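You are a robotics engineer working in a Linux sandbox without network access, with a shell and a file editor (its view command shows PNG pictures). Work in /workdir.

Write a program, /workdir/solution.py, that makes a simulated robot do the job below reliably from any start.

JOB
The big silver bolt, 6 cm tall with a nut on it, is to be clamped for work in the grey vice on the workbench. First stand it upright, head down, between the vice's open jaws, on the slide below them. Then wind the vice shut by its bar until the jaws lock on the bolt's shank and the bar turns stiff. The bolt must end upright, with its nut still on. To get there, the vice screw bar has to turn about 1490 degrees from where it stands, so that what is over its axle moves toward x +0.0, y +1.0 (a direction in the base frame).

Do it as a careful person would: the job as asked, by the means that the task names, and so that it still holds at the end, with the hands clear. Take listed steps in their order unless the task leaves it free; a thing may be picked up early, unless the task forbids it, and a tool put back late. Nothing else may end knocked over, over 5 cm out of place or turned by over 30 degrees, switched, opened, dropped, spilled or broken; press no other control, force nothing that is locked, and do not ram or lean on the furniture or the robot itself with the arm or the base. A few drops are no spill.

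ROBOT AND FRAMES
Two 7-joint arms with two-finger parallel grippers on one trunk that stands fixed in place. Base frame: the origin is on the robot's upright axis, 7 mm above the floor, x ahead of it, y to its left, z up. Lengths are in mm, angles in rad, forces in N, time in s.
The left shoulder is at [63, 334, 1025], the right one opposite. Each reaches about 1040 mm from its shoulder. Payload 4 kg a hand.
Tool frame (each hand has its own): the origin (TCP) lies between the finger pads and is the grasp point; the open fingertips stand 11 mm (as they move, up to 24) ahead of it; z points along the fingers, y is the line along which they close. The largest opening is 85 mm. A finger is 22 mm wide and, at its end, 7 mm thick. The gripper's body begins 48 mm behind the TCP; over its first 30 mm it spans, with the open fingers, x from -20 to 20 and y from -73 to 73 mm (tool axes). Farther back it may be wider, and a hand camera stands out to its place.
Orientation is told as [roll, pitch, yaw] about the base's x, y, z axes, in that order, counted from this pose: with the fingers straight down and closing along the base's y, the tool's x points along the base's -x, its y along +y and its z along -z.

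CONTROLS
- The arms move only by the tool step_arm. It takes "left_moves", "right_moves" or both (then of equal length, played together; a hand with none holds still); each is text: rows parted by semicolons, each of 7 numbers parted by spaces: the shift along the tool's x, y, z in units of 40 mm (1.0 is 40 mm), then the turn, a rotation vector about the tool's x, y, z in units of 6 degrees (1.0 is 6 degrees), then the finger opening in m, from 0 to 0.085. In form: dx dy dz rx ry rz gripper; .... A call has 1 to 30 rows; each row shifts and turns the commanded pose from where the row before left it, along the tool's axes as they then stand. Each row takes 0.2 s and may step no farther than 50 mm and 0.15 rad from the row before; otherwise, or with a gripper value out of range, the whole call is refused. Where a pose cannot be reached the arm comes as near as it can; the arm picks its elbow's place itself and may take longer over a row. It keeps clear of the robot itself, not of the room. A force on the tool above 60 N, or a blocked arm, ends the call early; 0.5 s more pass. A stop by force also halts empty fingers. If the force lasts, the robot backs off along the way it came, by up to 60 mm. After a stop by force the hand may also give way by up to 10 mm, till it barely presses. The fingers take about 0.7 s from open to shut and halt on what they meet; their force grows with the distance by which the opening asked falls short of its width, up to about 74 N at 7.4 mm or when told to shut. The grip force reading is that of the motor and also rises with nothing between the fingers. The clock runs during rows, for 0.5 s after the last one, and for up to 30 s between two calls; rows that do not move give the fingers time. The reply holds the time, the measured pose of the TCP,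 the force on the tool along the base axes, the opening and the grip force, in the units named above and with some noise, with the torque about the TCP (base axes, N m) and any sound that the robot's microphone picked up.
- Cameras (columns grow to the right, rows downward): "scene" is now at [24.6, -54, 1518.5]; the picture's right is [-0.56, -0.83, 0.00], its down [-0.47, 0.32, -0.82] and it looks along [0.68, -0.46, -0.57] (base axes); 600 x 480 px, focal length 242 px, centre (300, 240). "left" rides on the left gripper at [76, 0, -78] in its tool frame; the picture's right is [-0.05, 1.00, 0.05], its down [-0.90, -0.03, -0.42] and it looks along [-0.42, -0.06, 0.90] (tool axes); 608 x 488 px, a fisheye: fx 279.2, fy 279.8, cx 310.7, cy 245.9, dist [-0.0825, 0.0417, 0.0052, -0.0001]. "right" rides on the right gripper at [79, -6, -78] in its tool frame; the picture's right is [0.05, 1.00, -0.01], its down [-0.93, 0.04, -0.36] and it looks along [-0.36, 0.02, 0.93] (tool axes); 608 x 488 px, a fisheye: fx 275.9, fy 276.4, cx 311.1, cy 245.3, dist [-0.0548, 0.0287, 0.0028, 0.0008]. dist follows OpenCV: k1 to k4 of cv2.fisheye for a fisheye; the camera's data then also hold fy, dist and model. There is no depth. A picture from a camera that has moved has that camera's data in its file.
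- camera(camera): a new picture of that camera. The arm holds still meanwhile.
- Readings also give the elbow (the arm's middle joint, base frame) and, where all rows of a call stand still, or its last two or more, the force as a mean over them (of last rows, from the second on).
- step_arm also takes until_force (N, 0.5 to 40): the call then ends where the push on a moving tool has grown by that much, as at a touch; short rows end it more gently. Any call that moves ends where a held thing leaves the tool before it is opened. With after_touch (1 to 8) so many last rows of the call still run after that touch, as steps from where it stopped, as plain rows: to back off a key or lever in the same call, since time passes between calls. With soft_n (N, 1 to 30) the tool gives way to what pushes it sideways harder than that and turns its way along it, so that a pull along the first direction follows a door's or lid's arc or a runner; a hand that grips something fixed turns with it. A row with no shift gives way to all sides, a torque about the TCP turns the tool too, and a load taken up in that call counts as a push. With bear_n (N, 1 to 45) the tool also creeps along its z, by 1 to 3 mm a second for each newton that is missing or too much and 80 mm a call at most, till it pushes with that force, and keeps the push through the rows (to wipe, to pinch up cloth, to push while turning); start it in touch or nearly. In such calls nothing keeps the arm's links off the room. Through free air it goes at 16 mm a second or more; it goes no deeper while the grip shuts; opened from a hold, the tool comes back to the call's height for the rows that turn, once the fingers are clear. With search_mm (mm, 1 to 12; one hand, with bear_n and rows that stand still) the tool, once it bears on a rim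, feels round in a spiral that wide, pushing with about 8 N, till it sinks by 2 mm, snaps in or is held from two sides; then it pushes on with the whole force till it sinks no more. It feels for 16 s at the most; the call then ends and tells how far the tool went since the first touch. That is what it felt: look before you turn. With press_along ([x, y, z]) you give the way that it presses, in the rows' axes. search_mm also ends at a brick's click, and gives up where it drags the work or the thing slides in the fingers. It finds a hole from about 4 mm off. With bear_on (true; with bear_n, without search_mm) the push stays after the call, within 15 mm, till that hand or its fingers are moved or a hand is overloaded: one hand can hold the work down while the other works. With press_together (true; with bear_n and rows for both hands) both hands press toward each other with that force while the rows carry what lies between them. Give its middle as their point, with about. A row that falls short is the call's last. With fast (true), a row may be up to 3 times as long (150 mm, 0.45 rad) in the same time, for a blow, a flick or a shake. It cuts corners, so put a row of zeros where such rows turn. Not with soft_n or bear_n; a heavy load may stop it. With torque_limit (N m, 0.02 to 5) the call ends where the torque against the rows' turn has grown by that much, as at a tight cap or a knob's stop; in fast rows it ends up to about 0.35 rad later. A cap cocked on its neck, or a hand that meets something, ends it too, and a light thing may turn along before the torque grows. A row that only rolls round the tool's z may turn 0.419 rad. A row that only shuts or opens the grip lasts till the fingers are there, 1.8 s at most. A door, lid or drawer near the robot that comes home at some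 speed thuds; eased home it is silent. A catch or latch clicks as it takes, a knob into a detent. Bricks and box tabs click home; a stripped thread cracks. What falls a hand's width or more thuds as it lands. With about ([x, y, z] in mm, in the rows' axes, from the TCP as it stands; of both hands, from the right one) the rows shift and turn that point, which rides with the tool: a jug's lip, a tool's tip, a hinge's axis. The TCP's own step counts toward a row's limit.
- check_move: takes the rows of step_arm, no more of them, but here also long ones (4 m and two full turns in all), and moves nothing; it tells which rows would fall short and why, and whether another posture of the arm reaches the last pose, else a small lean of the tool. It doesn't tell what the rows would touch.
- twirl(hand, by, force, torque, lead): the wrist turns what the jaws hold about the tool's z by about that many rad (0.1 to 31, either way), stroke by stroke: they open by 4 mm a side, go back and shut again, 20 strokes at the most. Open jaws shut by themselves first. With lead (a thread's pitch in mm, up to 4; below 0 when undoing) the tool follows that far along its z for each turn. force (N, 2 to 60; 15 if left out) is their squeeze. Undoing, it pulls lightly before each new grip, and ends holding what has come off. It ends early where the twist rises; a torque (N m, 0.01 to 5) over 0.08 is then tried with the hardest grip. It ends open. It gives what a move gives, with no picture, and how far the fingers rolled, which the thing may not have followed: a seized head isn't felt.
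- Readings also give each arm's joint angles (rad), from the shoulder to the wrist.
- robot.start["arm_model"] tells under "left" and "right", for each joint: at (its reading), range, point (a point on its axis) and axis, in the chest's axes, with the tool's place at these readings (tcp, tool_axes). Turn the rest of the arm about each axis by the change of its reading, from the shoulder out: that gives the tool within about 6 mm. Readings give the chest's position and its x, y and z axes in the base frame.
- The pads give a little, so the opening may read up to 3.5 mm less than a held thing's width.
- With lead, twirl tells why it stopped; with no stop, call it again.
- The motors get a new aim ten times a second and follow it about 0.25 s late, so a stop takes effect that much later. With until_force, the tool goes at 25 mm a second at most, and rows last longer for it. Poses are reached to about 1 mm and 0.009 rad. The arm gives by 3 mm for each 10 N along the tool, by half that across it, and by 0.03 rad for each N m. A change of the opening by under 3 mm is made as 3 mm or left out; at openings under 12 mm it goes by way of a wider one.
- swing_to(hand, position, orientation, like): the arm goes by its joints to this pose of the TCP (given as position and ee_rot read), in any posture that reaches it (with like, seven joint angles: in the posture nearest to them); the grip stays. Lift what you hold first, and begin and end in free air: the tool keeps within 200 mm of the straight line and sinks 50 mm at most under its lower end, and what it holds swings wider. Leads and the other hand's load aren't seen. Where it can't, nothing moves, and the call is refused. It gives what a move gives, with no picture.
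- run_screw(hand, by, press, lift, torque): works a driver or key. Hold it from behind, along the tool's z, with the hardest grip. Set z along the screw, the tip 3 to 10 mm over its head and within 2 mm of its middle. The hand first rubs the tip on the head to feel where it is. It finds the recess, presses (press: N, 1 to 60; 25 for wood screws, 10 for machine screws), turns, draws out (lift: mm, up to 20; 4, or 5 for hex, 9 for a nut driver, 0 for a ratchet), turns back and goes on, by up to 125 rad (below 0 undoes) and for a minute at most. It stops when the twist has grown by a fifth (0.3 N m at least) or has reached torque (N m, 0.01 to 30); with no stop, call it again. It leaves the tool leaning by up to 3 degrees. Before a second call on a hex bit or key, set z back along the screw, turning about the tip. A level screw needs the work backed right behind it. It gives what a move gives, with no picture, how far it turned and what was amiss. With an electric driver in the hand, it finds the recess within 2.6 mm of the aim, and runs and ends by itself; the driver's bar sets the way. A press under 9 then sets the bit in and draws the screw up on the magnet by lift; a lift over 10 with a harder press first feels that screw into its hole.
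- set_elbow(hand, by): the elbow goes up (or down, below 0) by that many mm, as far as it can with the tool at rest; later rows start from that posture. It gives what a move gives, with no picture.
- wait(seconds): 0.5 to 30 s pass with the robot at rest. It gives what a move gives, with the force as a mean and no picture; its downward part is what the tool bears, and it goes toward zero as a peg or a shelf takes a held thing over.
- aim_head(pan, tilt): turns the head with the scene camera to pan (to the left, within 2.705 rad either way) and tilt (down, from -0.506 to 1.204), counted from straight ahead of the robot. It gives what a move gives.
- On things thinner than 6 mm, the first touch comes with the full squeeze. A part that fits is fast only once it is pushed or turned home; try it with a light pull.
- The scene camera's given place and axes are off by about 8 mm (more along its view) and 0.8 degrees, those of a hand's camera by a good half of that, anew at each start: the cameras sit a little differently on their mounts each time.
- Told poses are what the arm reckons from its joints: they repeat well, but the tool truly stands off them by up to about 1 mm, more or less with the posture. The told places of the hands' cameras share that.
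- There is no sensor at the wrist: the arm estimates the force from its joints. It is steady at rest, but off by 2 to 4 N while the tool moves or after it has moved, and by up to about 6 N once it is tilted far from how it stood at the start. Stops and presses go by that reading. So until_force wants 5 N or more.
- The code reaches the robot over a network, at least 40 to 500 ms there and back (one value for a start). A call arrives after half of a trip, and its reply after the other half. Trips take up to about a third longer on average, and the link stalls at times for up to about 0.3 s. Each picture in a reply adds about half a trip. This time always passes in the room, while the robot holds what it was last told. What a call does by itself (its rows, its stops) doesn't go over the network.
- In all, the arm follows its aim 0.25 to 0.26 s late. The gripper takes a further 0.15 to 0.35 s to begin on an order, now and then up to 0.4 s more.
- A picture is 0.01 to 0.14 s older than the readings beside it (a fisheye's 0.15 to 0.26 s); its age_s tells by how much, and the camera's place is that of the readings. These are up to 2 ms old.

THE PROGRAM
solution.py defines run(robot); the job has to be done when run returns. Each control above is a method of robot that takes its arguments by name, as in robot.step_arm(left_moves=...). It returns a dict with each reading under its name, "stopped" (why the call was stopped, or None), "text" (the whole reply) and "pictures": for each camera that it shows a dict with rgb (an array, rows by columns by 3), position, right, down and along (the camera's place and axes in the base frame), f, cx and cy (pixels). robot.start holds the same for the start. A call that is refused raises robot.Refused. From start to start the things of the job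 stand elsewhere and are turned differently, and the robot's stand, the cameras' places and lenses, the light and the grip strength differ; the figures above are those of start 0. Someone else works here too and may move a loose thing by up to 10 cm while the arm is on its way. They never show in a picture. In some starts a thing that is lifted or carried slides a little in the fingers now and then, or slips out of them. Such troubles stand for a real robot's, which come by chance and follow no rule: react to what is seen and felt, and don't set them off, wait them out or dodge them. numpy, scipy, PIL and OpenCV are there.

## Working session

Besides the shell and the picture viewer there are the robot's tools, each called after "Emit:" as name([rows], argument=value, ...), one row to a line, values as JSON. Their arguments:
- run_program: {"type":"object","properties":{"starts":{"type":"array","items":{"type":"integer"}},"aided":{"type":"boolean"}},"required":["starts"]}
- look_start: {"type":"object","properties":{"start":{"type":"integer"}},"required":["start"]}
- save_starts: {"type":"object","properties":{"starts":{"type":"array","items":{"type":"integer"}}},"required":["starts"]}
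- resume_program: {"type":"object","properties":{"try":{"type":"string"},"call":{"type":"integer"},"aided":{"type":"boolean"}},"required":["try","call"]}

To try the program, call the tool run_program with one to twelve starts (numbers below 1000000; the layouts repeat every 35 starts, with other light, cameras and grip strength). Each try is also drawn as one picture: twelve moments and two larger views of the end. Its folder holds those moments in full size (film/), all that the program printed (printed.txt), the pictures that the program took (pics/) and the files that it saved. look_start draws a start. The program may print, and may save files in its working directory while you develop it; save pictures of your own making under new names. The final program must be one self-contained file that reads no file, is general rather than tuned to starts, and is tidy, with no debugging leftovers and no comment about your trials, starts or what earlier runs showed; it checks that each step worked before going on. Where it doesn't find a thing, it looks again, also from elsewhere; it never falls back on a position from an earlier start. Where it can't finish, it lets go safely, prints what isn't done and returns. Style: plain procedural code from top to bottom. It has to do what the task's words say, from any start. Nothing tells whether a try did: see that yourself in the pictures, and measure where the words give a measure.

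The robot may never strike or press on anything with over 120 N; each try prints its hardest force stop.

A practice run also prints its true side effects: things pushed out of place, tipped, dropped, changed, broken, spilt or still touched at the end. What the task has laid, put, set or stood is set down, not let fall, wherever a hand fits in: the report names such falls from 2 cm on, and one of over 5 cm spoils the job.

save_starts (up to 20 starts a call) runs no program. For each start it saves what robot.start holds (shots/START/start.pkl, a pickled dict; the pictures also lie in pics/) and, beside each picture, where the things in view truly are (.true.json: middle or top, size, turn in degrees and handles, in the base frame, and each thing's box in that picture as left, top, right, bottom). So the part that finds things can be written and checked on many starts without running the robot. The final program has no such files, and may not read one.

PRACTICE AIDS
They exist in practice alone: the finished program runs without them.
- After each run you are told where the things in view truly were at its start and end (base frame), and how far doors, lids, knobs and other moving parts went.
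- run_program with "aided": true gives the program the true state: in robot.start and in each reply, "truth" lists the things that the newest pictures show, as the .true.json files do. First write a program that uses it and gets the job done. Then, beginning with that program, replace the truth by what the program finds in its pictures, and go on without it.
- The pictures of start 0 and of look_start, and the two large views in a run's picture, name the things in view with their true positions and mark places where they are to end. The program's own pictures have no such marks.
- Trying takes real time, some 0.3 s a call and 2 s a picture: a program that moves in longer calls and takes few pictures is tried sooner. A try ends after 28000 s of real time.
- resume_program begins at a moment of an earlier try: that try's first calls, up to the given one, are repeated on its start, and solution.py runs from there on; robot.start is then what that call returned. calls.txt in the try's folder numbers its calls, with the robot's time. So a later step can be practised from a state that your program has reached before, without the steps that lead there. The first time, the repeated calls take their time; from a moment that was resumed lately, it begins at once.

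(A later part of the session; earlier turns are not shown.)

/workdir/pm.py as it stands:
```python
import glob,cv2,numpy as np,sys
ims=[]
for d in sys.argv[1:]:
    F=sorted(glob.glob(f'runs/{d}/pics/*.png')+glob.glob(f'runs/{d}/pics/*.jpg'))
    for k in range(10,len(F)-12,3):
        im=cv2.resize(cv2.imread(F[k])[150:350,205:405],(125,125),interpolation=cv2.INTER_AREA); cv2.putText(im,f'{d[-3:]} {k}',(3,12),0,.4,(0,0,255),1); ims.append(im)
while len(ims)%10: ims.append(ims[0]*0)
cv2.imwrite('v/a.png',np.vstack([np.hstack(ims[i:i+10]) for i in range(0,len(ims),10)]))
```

Emit:
run_program(starts=[701,738,775,812,849,886,923,960,997,1036,1073,1109])

```text
start 701: the program ran to its end; ended at 419 s after 163 calls; force stops 0; side effects: none; picture: runs/022_start701/film.png
truly, at the start (base frame, mm): axle bolt middle [605.0, 99.0, 895.0], turned -104.0 degrees; vice jaws top [450.0, -52.0, 927.0], turned -41.0 degrees; vice screw bar middle [388.0, -123.0, 911.0], turned to 2280.0 degrees (shut 0.0, open 200.0); vice jaw middle [452.0, -50.0, 927.0], slid to 38.0 (shut 0.0, open 80.0); axle nut middle [605.0, 99.0, 882.0], turned -104.0 degrees; shop rag middle [703.0, 273.0, 867.0], its own corners [[566.0, 243.0, 866.0], [737.0, 141.0, 868.0], [838.0, 306.0, 867.0], [675.0, 409.0, 866.0]], 100% lying open; spray bottle trigger middle [875.0, 66.0, 1090.0], turned to -0.0 degrees (shut 0.0, open 20.0); grease brush middle [765.0, -53.0, 873.0], turned 47.0 degrees
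truly, at the end (base frame, mm): axle bolt middle [458.0, -45.0, 957.0], turned -117.0 degrees; vice jaws top [450.0, -52.0, 927.0], turned -41.0 degrees; vice screw bar middle [405.0, -103.0, 911.0], turned to 702.4 degrees (shut 0.0, open 200.0)
truly, parts that move: vice screw bar turns from 0 (shut) to 200 (open) degrees: 2280 at the start, 702.4 to 2280 on the way, 702.4 at the end; vice jaw slides from 0 (shut) to 80 (open) mm: 38 at the start, 11.7 to 38 on the way, 11.7 at the end; spray bottle trigger turns from 0 (shut) to 20 (open) degrees: -0 at the start, -0 to -0 on the way, -0 at the end; cleaner power switch turns from -9 (shut) to 9 (open) degrees: -9 at the start, -9 to -9 on the way, -9 at the end
Done: the bolt stands clamped in the vice.

start 738: the program ran to its end; ended at 402 s after 148 calls; force stops 0; side effects: none; picture: runs/022_start738/film.png
truly, at the start (base frame, mm): axle bolt middle [629.0, 93.0, 888.0], turned -17.0 degrees; vice jaws top [333.0, -21.0, 920.0], turned -46.0 degrees; vice screw bar middle [266.0, -87.0, 904.0], turned to 2280.0 degrees (shut 0.0, open 200.0); vice jaw middle [336.0, -19.0, 920.0], slid to 38.0 (shut 0.0, open 80.0); axle nut middle [629.0, 93.0, 874.0], turned -17.0 degrees; grease brush middle [610.0, -11.0, 866.0], turned 22.0 degrees; shop rag middle [611.0, 283.0, 859.0], its own corners [[472.0, 264.0, 859.0], [634.0, 149.0, 860.0], [748.0, 305.0, 860.0], [594.0, 421.0, 859.0]], 100% lying open
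truly, at the end (base frame, mm): axle bolt middle [342.0, -14.0, 950.0], turned -31.0 degrees; vice screw bar middle [285.0, -69.0, 904.0], turned to 702.5 degrees (shut 0.0, open 200.0)
truly, parts that move: vice screw bar turns from 0 (shut) to 200 (open) degrees: 2280 at the start, 702.5 to 2280 on the way, 702.5 at the end; vice jaw slides from 0 (shut) to 80 (open) mm: 38 at the start, 11.7 to 38 on the way, 11.7 at the end; spray bottle trigger turns from 0 (shut) to 20 (open) degrees: -0 at the start, -0 to -0 on the way, -0 at the end; cleaner power switch turns from -9 (shut) to 9 (open) degrees: -9 at the start, -9 to -9 on the way, -9 at the end; cleaner start button slides from 0 (shut) to 2 (open) mm: -0 at the start, -0 to -0 on the way, -0 at the end; cleaner lid turns from 0 (shut) to 105 (open) degrees: -0 at the start, -0 to -0 on the way, -0 at the end; cleaner timer dial turns from 0 (shut) to 180 (open) degrees: 0 at the start, 0 to 0 on the way, 0 at the end
Done: the bolt stands clamped in the vice.

start 775: the program ran to its end; ended at 372 s after 142 calls; force stops 0; side effects: none; picture: runs/022_start775/film.png
truly, at the start (base frame, mm): axle bolt middle [821.0, -123.0, 886.0], turned -78.0 degrees; vice jaws top [744.0, 102.0, 918.0], turned -132.0 degrees; vice screw bar middle [675.0, 165.0, 902.0], turned to 2280.0 degrees (shut 0.0, open 200.0); parts scale tare button middle [504.0, -614.0, 875.0], slid to -0.0 (shut 0.0, open 2.0); parts scale middle [598.0, -656.0, 865.0], turned -147.0 degrees; cleaner timer dial middle [755.0, -545.0, 919.0], turned to 0.0 degrees (shut 0.0, open 180.0); stepped clamp middle [447.0, -882.0, 862.0], turned -10.0 degrees; channel bracket middle [561.0, -884.0, 874.0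], turned 62.0 degrees; rusty stud hook middle [363.0, -911.0, 867.0], turned -163.0 degrees; tall panel bracket middle [549.0, -927.0, 874.0], turned -175.0 degrees; slide clip middle [441.0, -935.0, 861.0], turned 172.0 degrees; cleaner start button middle [807.0, -505.0, 914.0], slid to -0.0 (shut 0.0, open 2.0); cleaner lid middle [865.0, -577.0, 1031.0], turned to -0.0 degrees (shut 0.0, open 105.0); steel parts dish middle [762.0, -782.0, 877.0], turned -132.0 degrees; grease tin middle [756.0, -392.0, 876.0], turned -136.0 degrees; vice jaw middle [746.0, 100.0, 918.0], slid to 38.0 (shut 0.0, open 80.0)
truly, at the end (base frame, mm): axle bolt middle [752.0, 94.0, 948.0], turned -87.0 degrees; vice jaws top [744.0, 102.0, 918.0], turned -132.0 degrees; vice screw bar middle [694.0, 147.0, 902.0], turned to 702.3 degrees (shut 0.0, open 200.0)
truly, parts that move: vice screw bar turns from 0 (shut) to 200 (open) degrees: 2280 at the start, 702.3 to 2280 on the way, 702.3 at the end; parts scale tare button slides from 0 (shut) to 2 (open) mm: -0 at the start, -0 to -0 on the way, -0 at the end; cleaner timer dial turns from 0 (shut) to 180 (open) degrees: 0 at the start, 0 to 0 on the way, 0 at the end; cleaner start button slides from 0 (shut) to 2 (open) mm: -0 at the start, -0 to -0 on the way, -0 at the end; cleaner lid turns from 0 (shut) to 105 (open) degrees: -0 at the start, -0 to -0 on the way, -0 at the end; vice jaw slides from 0 (shut) to 80 (open) mm: 38 at the start, 11.7 to 38 on the way, 11.7 at the end; spray bottle trigger turns from 0 (shut) to 20 (open) degrees: -0 at the start, -0 to -0 on the way, -0 at the end; cleaner power switch turns from -9 (shut) to 9 (open) degrees: -9 at the start, -9 to -9 on the way, -9 at the end
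Done: the bolt stands clamped in the vice.

start 812: the program ran to its end; ended at 447 s after 179 calls; force stops 0; side effects: none; picture: runs/022_start812/film.png
truly, at the start (base frame, mm): axle bolt middle [919.0, -4.0, 890.0], turned -84.0 degrees; vice screw bar middle [588.0, -116.0, 906.0], turned to 2280.0 degrees (shut 0.0, open 200.0); vice jaw middle [662.0, -53.0, 922.0], slid to 38.0 (shut 0.0, open 80.0)
truly, at the end (base frame, mm): axle bolt middle [669.0, -48.0, 952.0], turned -65.0 degrees; vice jaws top [660.0, -55.0, 922.0], turned -50.0 degrees; vice screw bar middle [608.0, -99.0, 906.0], turned to 702.4 degrees (shut 0.0, open 200.0)
truly, parts that move: vice screw bar turns from 0 (shut) to 200 (open) degrees: 2280 at the start, 702.4 to 2280 on the way, 702.4 at the end; vice jaw slides from 0 (shut) to 80 (open) mm: 38 at the start, 11.7 to 38 on the way, 11.7 at the end; spray bottle trigger turns from 0 (shut) to 20 (open) degrees: -0 at the start, -0 to -0 on the way, -0 at the end; cleaner power switch turns from -9 (shut) to 9 (open) degrees: -9 at the start, -9 to -9 on the way, -9 at the end; cleaner start button slides from 0 (shut) to 2 (open) mm: -0 at the start, -0 to -0 on the way, -0 at the end; cleaner timer dial turns from 0 (shut) to 180 (open) degrees: 0 at the start, 0 to 0 on the way, 0 at the end
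Done: the bolt stands clamped in the vice.

start 849: the program ran to its end; ended at 561 s after 243 calls; force stops 0; side effects: axle bolt tipped; picture: runs/022_start849/film.png
truly, at the start (base frame, mm): axle bolt middle [842.0, -202.0, 892.0], turned 156.0 degrees; vice screw bar middle [707.0, 110.0, 908.0], turned to 2280.0 degrees (shut 0.0, open 200.0); scouring pad middle [570.0, -291.0, 867.0]
truly, at the end (base frame, mm): axle bolt middle [881.0, -98.0, 874.0], turned -155.0 degrees; vice jaws top [767.0, 37.0, 924.0], turned -141.0 degrees; vice screw bar middle [707.0, 110.0, 908.0], turned to 2280.0 degrees (shut 0.0, open 200.0)
truly, parts that move: vice screw bar turns from 0 (shut) to 200 (open) degrees: 2280 at the start, 2280 to 2280 on the way, 2280 at the end; vice jaw slides from 0 (shut) to 80 (open) mm: 38 at the start, 38 to 38 on the way, 38 at the end; spray bottle trigger turns from 0 (shut) to 20 (open) degrees: -0 at the start, -0 to -0 on the way, -0 at the end; cleaner power switch turns from -9 (shut) to 9 (open) degrees: -9 at the start, -9 to -9 on the way, -9 at the end; cleaner start button slides from 0 (shut) to 2 (open) mm: -0 at the start, -0 to -0 on the way, -0 at the end; cleaner timer dial turns from 0 (shut) to 180 (open) degrees: 0 at the start, 0 to 0 on the way, 0 at the end; cleaner lid turns from 0 (shut) to 105 (open) degrees: -0 at the start, -0 to -0 on the way, -0 at the end
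The bolt slipped out of the fingers.
The bolt lies on its side and has to be stood up first.
The bolt lies on its side and has to be stood up first.
The bolt slipped out of the fingers.
The bolt lies on its side and has to be stood up first.
The bolt slipped out of the fingers.
The bolt lies on its side and has to be stood up first.
The bolt slipped out of the fingers.
The bolt lies on its side and has to be stood up first.
Not done: the bolt is where neither hand can take it; it is not in the vice, and the vice is not wound shut.

start 886: the program ran to its end; ended at 370 s after 141 calls; force stops 0; side effects: none; picture: runs/022_start886/film.png
truly, at the start (base frame, mm): axle bolt middle [784.0, -428.0, 885.0], turned 121.0 degrees; vice screw bar middle [473.0, -410.0, 902.0], turned to 2280.0 degrees (shut 0.0, open 200.0); vice jaw middle [569.0, -398.0, 918.0], slid to 38.0 (shut 0.0, open 80.0)
truly, at the end (base frame, mm): axle bolt middle [577.0, -397.0, 947.0], turned 112.0 degrees; vice jaws top [567.0, -398.0, 918.0], turned -83.0 degrees; vice screw bar middle [499.0, -407.0, 902.0], turned to 702.3 degrees (shut 0.0, open 200.0)
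truly, parts that move: vice screw bar turns from 0 (shut) to 200 (open) degrees: 2280 at the start, 702.3 to 2280 on the way, 702.3 at the end; vice jaw slides from 0 (shut) to 80 (open) mm: 38 at the start, 11.7 to 38 on the way, 11.7 at the end; spray bottle trigger turns from 0 (shut) to 20 (open) degrees: -0 at the start, -0 to -0 on the way, -0 at the end; cleaner power switch turns from -9 (shut) to 9 (open) degrees: -9 at the start, -9 to -9 on the way, -9 at the end; cleaner start button slides from 0 (shut) to 2 (open) mm: -0 at the start, -0 to -0 on the way, -0 at the end
Done: the bolt stands clamped in the vice.

start 923: the program ran to its end; ended at 373 s after 139 calls; force stops 0; side effects: none; picture: runs/022_start923/film.png
truly, at the start (base frame, mm): axle bolt middle [595.0, -234.0, 894.0], turned 23.0 degrees; vice jaws top [542.0, 0.0, 926.0], turned -137.0 degrees; vice screw bar middle [478.0, 69.0, 910.0], turned to 2280.0 degrees (shut 0.0, open 200.0); vice jaw middle [544.0, -2.0, 926.0], slid to 38.0 (shut 0.0, open 80.0); grease brush middle [449.0, -238.0, 872.0], turned -43.0 degrees; scouring pad middle [367.0, -340.0, 869.0]; axle nut middle [595.0, -234.0, 881.0], turned 23.0 degrees
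truly, at the end (base frame, mm): axle bolt middle [550.0, -8.0, 956.0], turned -2.0 degrees; vice screw bar middle [496.0, 50.0, 910.0], turned to 702.2 degrees (shut 0.0, open 200.0)
truly, parts that move: vice screw bar turns from 0 (shut) to 200 (open) degrees: 2280 at the start, 702.2 to 2280 on the way, 702.2 at the end; vice jaw slides from 0 (shut) to 80 (open) mm: 38 at the start, 11.7 to 38 on the way, 11.7 at the end; cleaner power switch turns from -9 (shut) to 9 (open) degrees: -9 at the start, -9 to -9 on the way, -9 at the end; spray bottle trigger turns from 0 (shut) to 20 (open) degrees: -0 at the start, -0 to -0 on the way, -0 at the end; cleaner start button slides from 0 (shut) to 2 (open) mm: -0 at the start, -0 to -0 on the way, -0 at the end; cleaner timer dial turns from 0 (shut) to 180 (open) degrees: 0 at the start, 0 to 0 on the way, 0 at the end; cleaner lid turns from 0 (shut) to 105 (open) degrees: -0 at the start, -0 to -0 on the way, -0 at the end
Done: the bolt stands clamped in the vice.

start 960: the program ran to its end; ended at 372 s after 138 calls; force stops 0; side effects: none; picture: runs/022_start960/film.png
truly, at the start (base frame, mm): axle bolt middle [868.0, 17.0, 896.0], turned 36.0 degrees; vice screw bar middle [478.0, 129.0, 912.0], turned to 2280.0 degrees (shut 0.0, open 200.0); vice jaw middle [574.0, 140.0, 928.0], slid to 38.0 (shut 0.0, open 80.0)
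truly, at the end (base frame, mm): axle bolt middle [582.0, 141.0, 958.0], turned 51.0 degrees; vice screw bar middle [504.0, 132.0, 912.0], turned to 702.4 degrees (shut 0.0, open 200.0)
truly, parts that move: vice screw bar turns from 0 (shut) to 200 (open) degrees: 2280 at the start, 702.4 to 2280 on the way, 702.4 at the end; vice jaw slides from 0 (shut) to 80 (open) mm: 38 at the start, 11.7 to 38 on the way, 11.7 at the end; spray bottle trigger turns from 0 (shut) to 20 (open) degrees: -0 at the start, -0 to -0 on the way, -0 at the end; cleaner power switch turns from -9 (shut) to 9 (open) degrees: -9 at the start, -9 to -9 on the way, -9 at the end; cleaner start button slides from 0 (shut) to 2 (open) mm: -0 at the start, -0 to -0 on the way, -0 at the end; cleaner timer dial turns from 0 (shut) to 180 (open) degrees: 0 at the start, 0 to 0 on the way, 0 at the end; cleaner lid turns from 0 (shut) to 105 (open) degrees: -0 at the start, -0 to -0 on the way, -0 at the end
Done: the bolt stands clamped in the vice.

start 997: the program ran to its end; ended at 373 s after 137 calls; force stops 0; side effects: none; picture: runs/022_start997/film.png
truly, at the start (base frame, mm): axle bolt middle [771.0, -3.0, 900.0], turned 155.0 degrees; vice screw bar middle [620.0, 147.0, 916.0], turned to 2280.0 degrees (shut 0.0, open 200.0); vice jaw middle [718.0, 146.0, 932.0], slid to 38.0 (shut 0.0, open 80.0)
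truly, at the end (base frame, mm): axle bolt middle [726.0, 146.0, 962.0], turned -166.0 degrees; vice jaws top [715.0, 146.0, 932.0], turned -91.0 degrees; vice screw bar middle [647.0, 147.0, 916.0], turned to 702.6 degrees (shut 0.0, open 200.0)
truly, parts that move: vice screw bar turns from 0 (shut) to 200 (open) degrees: 2280 at the start, 702.6 to 2280 on the way, 702.6 at the end; vice jaw slides from 0 (shut) to 80 (open) mm: 38 at the start, 11.7 to 38 on the way, 11.7 at the end; spray bottle trigger turns from 0 (shut) to 20 (open) degrees: -0 at the start, -0 to -0 on the way, -0 at the end
Done: the bolt stands clamped in the vice.

start 1036: the program ran to its end; ended at 381 s after 139 calls; force stops 0; side effects: none; picture: runs/022_start1036/film.png
truly, at the start (base frame, mm): axle bolt middle [613.0, -550.0, 883.0], turned 88.0 degrees; vice screw bar middle [412.0, -430.0, 899.0], turned to 2280.0 degrees (shut 0.0, open 200.0); vice jaw middle [509.0, -423.0, 915.0], slid to 38.0 (shut 0.0, open 80.0); axle nut middle [613.0, -550.0, 870.0], turned 88.0 degrees; grease brush middle [708.0, -595.0, 861.0], turned 12.0 degrees
truly, at the end (base frame, mm): axle bolt middle [517.0, -423.0, 945.0], turned 79.0 degrees; vice jaws top [506.0, -423.0, 915.0], turned -86.0 degrees; vice screw bar middle [438.0, -428.0, 899.0], turned to 702.1 degrees (shut 0.0, open 200.0)
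truly, parts that move: vice screw bar turns from 0 (shut) to 200 (open) degrees: 2280 at the start, 702.1 to 2280 on the way, 702.1 at the end; vice jaw slides from 0 (shut) to 80 (open) mm: 38 at the start, 11.7 to 38 on the way, 11.7 at the end; spray bottle trigger turns from 0 (shut) to 20 (open) degrees: -0 at the start, -0 to -0 on the way, -0 at the end; cleaner power switch turns from -9 (shut) to 9 (open) degrees: -9 at the start, -9 to -9 on the way, -9 at the end
Done: the bolt stands clamped in the vice.

start 1073: the program ran to its end; ended at 359 s after 164 calls; force stops 0; side effects: axle bolt tipped; axle bolt on the floor; axle bolt/cap on the floor; picture: runs/022_start1073/film.png
truly, at the start (base frame, mm): axle bolt middle [550.0, -480.0, 895.0], turned 83.0 degrees; vice screw bar middle [388.0, -364.0, 911.0], turned to 2280.0 degrees (shut 0.0, open 200.0); vice jaw middle [485.0, -362.0, 927.0], slid to 38.0 (shut 0.0, open 80.0); axle nut middle [550.0, -480.0, 881.0], turned 83.0 degrees
truly, at the end (base frame, mm): vice jaws top [482.0, -362.0, 927.0], turned -89.0 degrees; vice screw bar middle [388.0, -364.0, 911.0], turned to 2280.0 degrees (shut 0.0, open 200.0)
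truly, parts that move: vice screw bar turns from 0 (shut) to 200 (open) degrees: 2280 at the start, 2280 to 2280 on the way, 2280 at the end; vice jaw slides from 0 (shut) to 80 (open) mm: 38 at the start, 38 to 38 on the way, 38 at the end; spray bottle trigger turns from 0 (shut) to 20 (open) degrees: -0 at the start, -0 to -0 on the way, -0 at the end; cleaner power switch turns from -9 (shut) to 9 (open) degrees: -9 at the start, -9 to -9 on the way, -9 at the end; cleaner timer dial turns from 0 (shut) to 180 (open) degrees: 0 at the start, 0 to 0 on the way, 0 at the end; cleaner start button slides from 0 (shut) to 2 (open) mm: -0 at the start, -0 to -0 on the way, -0 at the end; cleaner lid turns from 0 (shut) to 105 (open) degrees: -0 at the start, -0 to -0 on the way, -0 at the end
The bolt slipped out of the fingers.
Not done: the bolt is not to be found on the bench; it is not in the vice, and the vice is not wound shut.

start 1109: the program ran to its end; ended at 376 s after 138 calls; force stops 0; side effects: none; picture: runs/022_start1109/film.png
truly, at the start (base frame, mm): axle bolt middle [852.0, -65.0, 881.0], turned -41.0 degrees; vice screw bar middle [535.0, 61.0, 897.0], turned to 2280.0 degrees (shut 0.0, open 200.0); vice jaw middle [631.0, 50.0, 913.0], slid to 38.0 (shut 0.0, open 80.0); scouring pad middle [716.0, -322.0, 856.0]
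truly, at the end (base frame, mm): axle bolt middle [639.0, 48.0, 943.0], turned -21.0 degrees; vice jaws top [628.0, 50.0, 913.0], turned -96.0 degrees; vice screw bar middle [561.0, 58.0, 897.0], turned to 702.2 degrees (shut 0.0, open 200.0)
truly, parts that move: vice screw bar turns from 0 (shut) to 200 (open) degrees: 2280 at the start, 702.2 to 2280 on the way, 702.2 at the end; vice jaw slides from 0 (shut) to 80 (open) mm: 38 at the start, 11.7 to 38 on the way, 11.7 at the end; spray bottle trigger turns from 0 (shut) to 20 (open) degrees: -0 at the start, -0 to -0 on the way, -0 at the end; cleaner power switch turns from -9 (shut) to 9 (open) degrees: -9 at the start, -9 to -9 on the way, -9 at the end; cleaner start button slides from 0 (shut) to 2 (open) mm: -0 at the start, -0 to -0 on the way, -0 at the end; cleaner timer dial turns from 0 (shut) to 180 (open) degrees: 0 at the start, 0 to 0 on the way, 0 at the end
Done: the bolt stands clamped in the vice.
```

```bash
cd /workdir; ls runs | tail -15; python pm.py 022_start849 022_start1073; cat runs/022_start849/printed.txt; cat runs/022_start1073/printed.txt; ls runs/022_start849
```

```text
021_start438
021_start475
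021_start512
022_start1036
022_start1073
022_start1109
022_start701
022_start738
022_start775
022_start812
022_start849
022_start886
022_start923
022_start960
022_start997
The bolt slipped out of the fingers.
The bolt lies on its side and has to be stood up first.
The bolt lies on its side and has to be stood up first.
The bolt slipped out of the fingers.
The bolt lies on its side and has to be stood up first.
The bolt slipped out of the fingers.
The bolt lies on its side and has to be stood up first.
The bolt slipped out of the fingers.
The bolt lies on its side and has to be stood up first.
Not done: the bolt is where neither hand can take it; it is not in the vice, and the vice is not wound shut.
The bolt slipped out of the fingers.
Not done: the bolt is not to be found on the bench; it is not in the vice, and the vice is not wound shut.
calls.txt
film
film.png
pics
printed.txt
solution.py
```

```bash
cd /workdir; cat src/10_base* src/15_shapes* src/20_arm*
```

```text
"""Stand the big bolt, head down, between the vice's jaws and wind the vice shut on it.

The vice and the bolt are found by fitting their outlines to several pictures from a hand's camera.
The bolt is carried by its shank and set down by touch; if it has been moved or gets away, it is looked
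for again, and stood up if it has tipped. The shut fingers then sweep the bar round until it is stiff.
Lengths are in mm and angles in rad. A hand's pose is (place, axes) in the base frame.
"""
import itertools
import math
from types import SimpleNamespace

import cv2
import numpy as np
from scipy import ndimage
from scipy.optimize import least_squares
from scipy.spatial.transform import Rotation

HANDS = ("left", "right")
UP = np.array([0.0, 0.0, 1.0])
FINGERS_DOWN = np.diag([-1.0, 1.0, -1.0])
WIDE_OPEN = 85.0


# ---------------------------------------------------------------- geometry

def unit(v):
    v = np.asarray(v, float)
    return v / np.maximum(np.linalg.norm(v, axis=-1, keepdims=True), 1e-9)


def turn(axis, angle):
    return Rotation.from_rotvec(unit(axis) * angle).as_matrix()


def angle_between(a, b):
    return math.acos(np.clip((np.trace(a.T @ b) - 1) / 2, -1, 1))


def bearing(v):
    return math.atan2(v[1], v[0])


def tool_axes(heading, lean, roll=0.0):
    """Fingers down, leaned toward a heading; with no roll the camera is on the upper, far side."""
    return turn(UP, heading) @ turn([0, 1, 0], -lean) @ np.diag([1.0, -1.0, -1.0]) @ turn(UP, roll)


def between(start, goal, count):
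    """Evenly spaced poses (place, axes) after the start, up to the goal."""
    twist = Rotation.from_matrix(start[1].T @ goal[1]).as_rotvec()
    shares = np.arange(1, count + 1)[:, None] / count
    places = start[0] + shares * (goal[0] - start[0])
    return list(zip(places, start[1] @ Rotation.from_rotvec(shares * twist).as_matrix()))


def level(headings):
    headings = np.asarray(headings, float)
    return np.stack([np.cos(headings), np.sin(headings), 0 * headings], -1)


def grid(*ranges):
    return np.array(list(itertools.product(*ranges)), float)


def in_parts(score, rows):
    return np.concatenate([score(rows[first:first + 4000]) for first in range(0, len(rows), 4000)])


def climb(score, guess, steps, halvings=4):
    """Pattern search for the nearest peak of a score that takes rows of parameters."""
    offsets = grid(*[(0, -step, step) if step else (0,) for step in steps])
    for _ in range(40):
        scores = score(guess + offsets)
        guess = guess + offsets[scores.argmax()]
        if scores.argmax() == 0:
            offsets, halvings = offsets / 2, halvings - 1
            if halvings < 0:
                break
    return guess, scores.max()


def peaks(places, scores, spacing, count):
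    """Indices of the best scores whose places lie that far apart."""
    scores, found = scores.copy(), []
    while len(found) < count and np.isfinite(scores.max()):
        found.append(scores.argmax())
        scores[np.linalg.norm(places - places[found[-1]], axis=1) < spacing] = -np.inf
    return found


# ---------------------------------------------------------------- shapes

# The vice's frame: origin on the slide's top under the middle of the fixed jaw's face,
# x along the screw and away from the bar, z up.
BENCH_Z = -62.0
BENCH_EDGE = -9.0
JAW_TOP = 62.3
SCREW_Z = -16.0
BAR_X = -73.7           # from the moving jaw's face
BAR_REACH = 76.0
SCREW_LEAD = 6.0
BOLT_HEIGHT = 60.0
NUT_TOP = 23.0
NUT_WIDTH = 25.0
NUT_RADIUS = 13.0
SHANK = 16.0
LYING_HEIGHT = 11.0     # of the shank's axis over the bench
TIP_RADIUS = 6.8
FINGERTIP = 24.0        # ahead of the TCP, with the fingers nearly shut
PAD_HALF = 11.0


def from_vice(vice, points):
    return vice.origin + np.asarray(points, float) @ turn(UP, vice.yaw).T


def to_vice(vice, points):
    return (np.asarray(points, float) - vice.origin) @ turn(UP, vice.yaw)


def vice_blocks(gap):
    """The vice as boxes (low corner, high corner) in its own frame."""
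    fixed = [[[0, -70, 36], [25, 70, 62]], [[9, -38, -50], [36, 38, 62]], [[9, -40, -50], [50, 40, 42]],
             [[9, -40, -50], [95, 40, 0]], [[9, -33, -32], [115, 33, 26]], [[-9, -85, BENCH_Z], [120, 85, -48]],
             [[-gap - 8, -21, -32], [148 - gap, 21, 0]]]
    moving = [[[-24, -70, 36], [0, 70, 62]], [[-33, -35, -34], [-7, 35, 62]],
              [[-44, -35, -34], [-7, 35, 42]], [[-56, -35, -34], [-7, 35, 22]]]
    return np.vstack([fixed, np.array(moving) - [gap, 0, 0]])


def mirrored_edges(lines):
    """Points along the lines and along their mirror images across the screw, and the lines' directions."""
    lines = np.array(lines, float)
    points, directions = [], []
    for a, b in np.vstack([lines, lines * [1, -1, 1]]):
        points.extend(np.linspace(a, b, 4))
        directions.extend([unit(b - a)] * 4)
    return np.array(points), np.array(directions)


FIXED_EDGES = mirrored_edges(
    [[(0, 8, JAW_TOP), (0, 66, JAW_TOP)], [(6.3, 8, JAW_TOP), (6.3, 66, JAW_TOP)], [(25, 43, 62), (25, 66, 62)],
     [(36, 4, 62), (36, 32, 62)], [(3, 70.5, 62), (22, 70.5, 62)], [(55.5, 4, 26), (55.5, 28, 26)],
     [(115, 4, 26), (115, 28, 26)], [(60, 32.5, 26), (110, 32.5, 26)], [(25, 85.5, -52), (95, 85.5, -52)],
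     [(120.5, 45, -49), (120.5, 62, -49)]])
MOVING_EDGES = mirrored_edges(
    [[(0, 12, JAW_TOP), (0, 66, JAW_TOP)], [(-6.6, 8, JAW_TOP), (-6.6, 66, JAW_TOP)],
     [(-23.8, 42, 62), (-23.8, 66, 62)], [(-33, 4, 62), (-33, 30, 62)], [(-3, 70.5, 62), (-21, 70.5, 62)]])


def finger_reach(opening):
    return FINGERTIP - 13 * (opening / WIDE_OPEN) ** 2


def hand_blocks(opening):
    """The fingers, gripper, camera and wrist as boxes in the tool frame."""
    half, tip = opening / 2, finger_reach(opening)
    finger = np.array([[[-11, half, tip - 6], [11, half + 7, tip]], [[-11, half, tip - 38], [11, half + 13, tip - 7]],
                       [[-14, half, -34], [14, half + 30, tip - 40]]])
    body = [[[x0, -y, z0], [x1, y, z1]] for x0, x1, y, z0, z1 in (
        (-15, 15, half / 2 + 48, -50, -38), (-20, 20, half / 4 + 61, -90, -58), (-38, 38, 38, -150, -98),
        (-44, 44, 44, -260, -160), (-44, 44, 44, -350, -290), (40, 82, 46, -200, -142), (55, 98, 20, -115, -76))]
    return np.vstack([finger, np.sort(finger * [1, -1, 1], axis=1), body])


def hand_points(opening):
    blocks = hand_blocks(opening)
    shares = grid(*[(0, 0.5, 1)] * 3)
    return (blocks[:, None, 0] + shares * (blocks[:, 1] - blocks[:, 0])[:, None]).reshape(-1, 3)


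def clearance(points, blocks):
    """Least distance from the points (last axis but one) to the boxes."""
    outside = np.maximum(blocks[:, 0] - points[..., None, :], points[..., None, :] - blocks[:, 1])
    return np.linalg.norm(np.maximum(outside, 0), axis=-1).min((-1, -2), initial=np.inf)


def hidden(eye, points, blocks):
    """Whether one of the boxes lies between the eye and each point."""
    shares = (blocks - eye) / ((points - eye)[..., None, None, :] + 1e-9)
    enter, leave = shares.min(-2).max(-1), shares.max(-2).min(-1)
    return ((enter < leave) & (enter > 0) & (enter < 0.99)).any(-1)


# ---------------------------------------------------------------- arm kinematics

def forward(job, hand, joints):
    """TCP, tool axes, and each joint's point and axis in the base frame, for rows of joint angles."""
    model = job.robot.start["arm_model"][hand]
    rot = np.tile(np.array(job.now["chest axes"], float).T, (len(joints), 1, 1))
    shift = np.tile(np.array(job.now["chest position"], float), (len(joints), 1))
    points, axes = [], []
    for point, axis, change in zip(np.array(model["point"]), unit(model["axis"]), (joints - model["at"]).T):
        points.append(shift + rot @ point)
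        axes.append(rot @ axis)
        rot = rot @ Rotation.from_rotvec(change[:, None] * axis).as_matrix()
        shift = points[-1] - rot @ point
    return shift + rot @ model["tcp"], rot @ np.array(model["tool_axes"]).T, np.stack(points, 1), np.stack(axes, 1)


def shoulder(job, hand):
    return forward(job, hand, np.zeros((1, 7)))[2][0, 1]


def postures(job, hand, places, axes):
    """Elbow-up joint angles for many poses, and the room (rad) that each leaves to limits and to the robot."""
    axes = np.asarray(axes, float)
    shape = np.broadcast_shapes(np.shape(places)[:-1], axes.shape[:-2])
    places = np.broadcast_to(places, shape + (3,)).reshape(-1, 3)
    axes = np.broadcast_to(axes, shape + (3, 3)).reshape(-1, 3, 3)
    joints = np.tile([0.0, 0.6, 0.0, 1.4, 0.0, 1.0, 0.0], (len(places), 1))
    tcp, _, points, joint_axes = forward(job, hand, joints[:1])
    wrists = places - np.linalg.norm(tcp - points[0, 5]) * axes[:, :, 2] - points[0, 1]
    joints[:, 0] = (np.arctan2(wrists[:, 1], wrists[:, 0]) - bearing(tcp[0] - points[0, 1])) * joint_axes[0, 0, 2]
    for _ in range(25):
        tcp, rot, points, joint_axes = forward(job, hand, joints)
        miss = np.hstack([(places - tcp) / 300, Rotation.from_matrix(axes @ rot.transpose(0, 2, 1)).as_rotvec()])
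        effect = np.concatenate([np.cross(joint_axes, tcp[:, None] - points) / 300, joint_axes], 2)
        effect[:, 2] = 0
        step = np.linalg.solve(effect @ effect.transpose(0, 2, 1) + 1e-3 * np.eye(7), effect @ miss[..., None])[..., 0]
        joints += step / np.maximum(1, np.abs(step).max(1, keepdims=True) / 0.4)
    low, high = np.array(job.robot.start["arm_model"][hand]["range"]).T
    low[3], low[5] = low[3] + 0.2, 0.15
    trunk_and_other_arm = np.linspace(0, points[0, 1, :2] * [1, -1], 5)
    wrist_room = np.linalg.norm(points[:, None, 5, :2] - trunk_and_other_arm, axis=2).min(1) - 100
    room = np.minimum(np.minimum(joints - low, high - joints).min(1), wrist_room / 300)
    room[np.linalg.norm(miss, axis=1) > 0.005] = -1
    return joints.reshape(shape + (7,)), room.reshape(shape)


# ---------------------------------------------------------------- moving

def measured_pose(job, hand):
    rot = Rotation.from_euler("xyz", job.now[hand + "_ee_rot"]).as_matrix()
    return np.array(job.now[hand + "_position"], float), rot @ FINGERS_DOWN


def take_reply(job, hand, reply, place, axes):
    """Keep the newest readings and the commanded pose. True if the hand is where it was sent."""
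    job.now = reply
    here, rot = measured_pose(job, hand)
    arrived = not reply["stopped"] and np.linalg.norm(here - place) < 4 and angle_between(rot, axes) < 0.04
    job.aim[hand] = (np.array(place, float), axes) if arrived else (here, rot)
    return arrived


def follow(job, hand, poses, step=35.0, spin=0.12, **stops):
    """Move along straight lines through the poses. False if the hand was stopped or fell short."""
    place, axes = job.aim[hand]
    rows, ends = [], []
    for goal, goal_axes in poses:
        shift, twist = goal - place, Rotation.from_matrix(axes.T @ goal_axes).as_rotvec()
        count = max(1, math.ceil(np.linalg.norm(shift) / step), math.ceil(np.linalg.norm(twist) / spin))
        for _ in range(count):
            row = [*(axes.T @ shift / count / 40), *(np.degrees(twist) / count / 6), job.grip[hand] / 1000]
            rows.append(" ".join(f"{v:.5f}" for v in row))
            place, axes = place + shift / count, axes @ Rotation.from_rotvec(twist / count).as_matrix()
            ends.append((place, axes))
    arrived = False
    for first in range(0, len(rows), 30):
        reply = job.robot.step_arm(**{hand + "_moves": "; ".join(rows[first:first + 30])}, **stops)
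        arrived = take_reply(job, hand, reply, *ends[first:first + 30][-1])
        if not arrived:
            break
    return arrived


def nearest_pose(job, hand, poses):
    place, axes = job.aim[hand]
    return int(np.argmin([math.dist(place, pose[0]) + 200 * angle_between(axes, pose[1]) for pose in poses]))


def follow_or_return(job, hand, poses):
    """Like follow, but a hand that doesn't get through goes back the way it came."""
    path = [job.aim[hand], *poses]
    if follow(job, hand, poses):
        return True
    follow(job, hand, path[max(nearest_pose(job, hand, path) - 1, 0)::-1])
    return False


def move(job, hand, place, axes=None, **options):
    return follow(job, hand, [(place, job.aim[hand][1] if axes is None else axes)], **options)


def set_grip(job, hand, opening):
    job.grip[hand] = opening
    follow(job, hand, [job.aim[hand]] * 4)
    return job.now[hand + "_opening"]


def swing(job, hand, place, axes):
    """Go through free air to a pose, ending with the elbow up. False if that can't be done."""
    like = postures(job, hand, place, axes)[0]
    angles = Rotation.from_matrix(axes @ FINGERS_DOWN).as_euler("xyz")
    try:
        reply = job.robot.swing_to(hand=hand, position=[float(v) for v in place], orientation=angles.tolist(),
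                                   like=like.tolist())
    except job.robot.Refused as why:
        print("refused", why)  #DBG
        return False
    return take_reply(job, hand, reply, place, axes)
```

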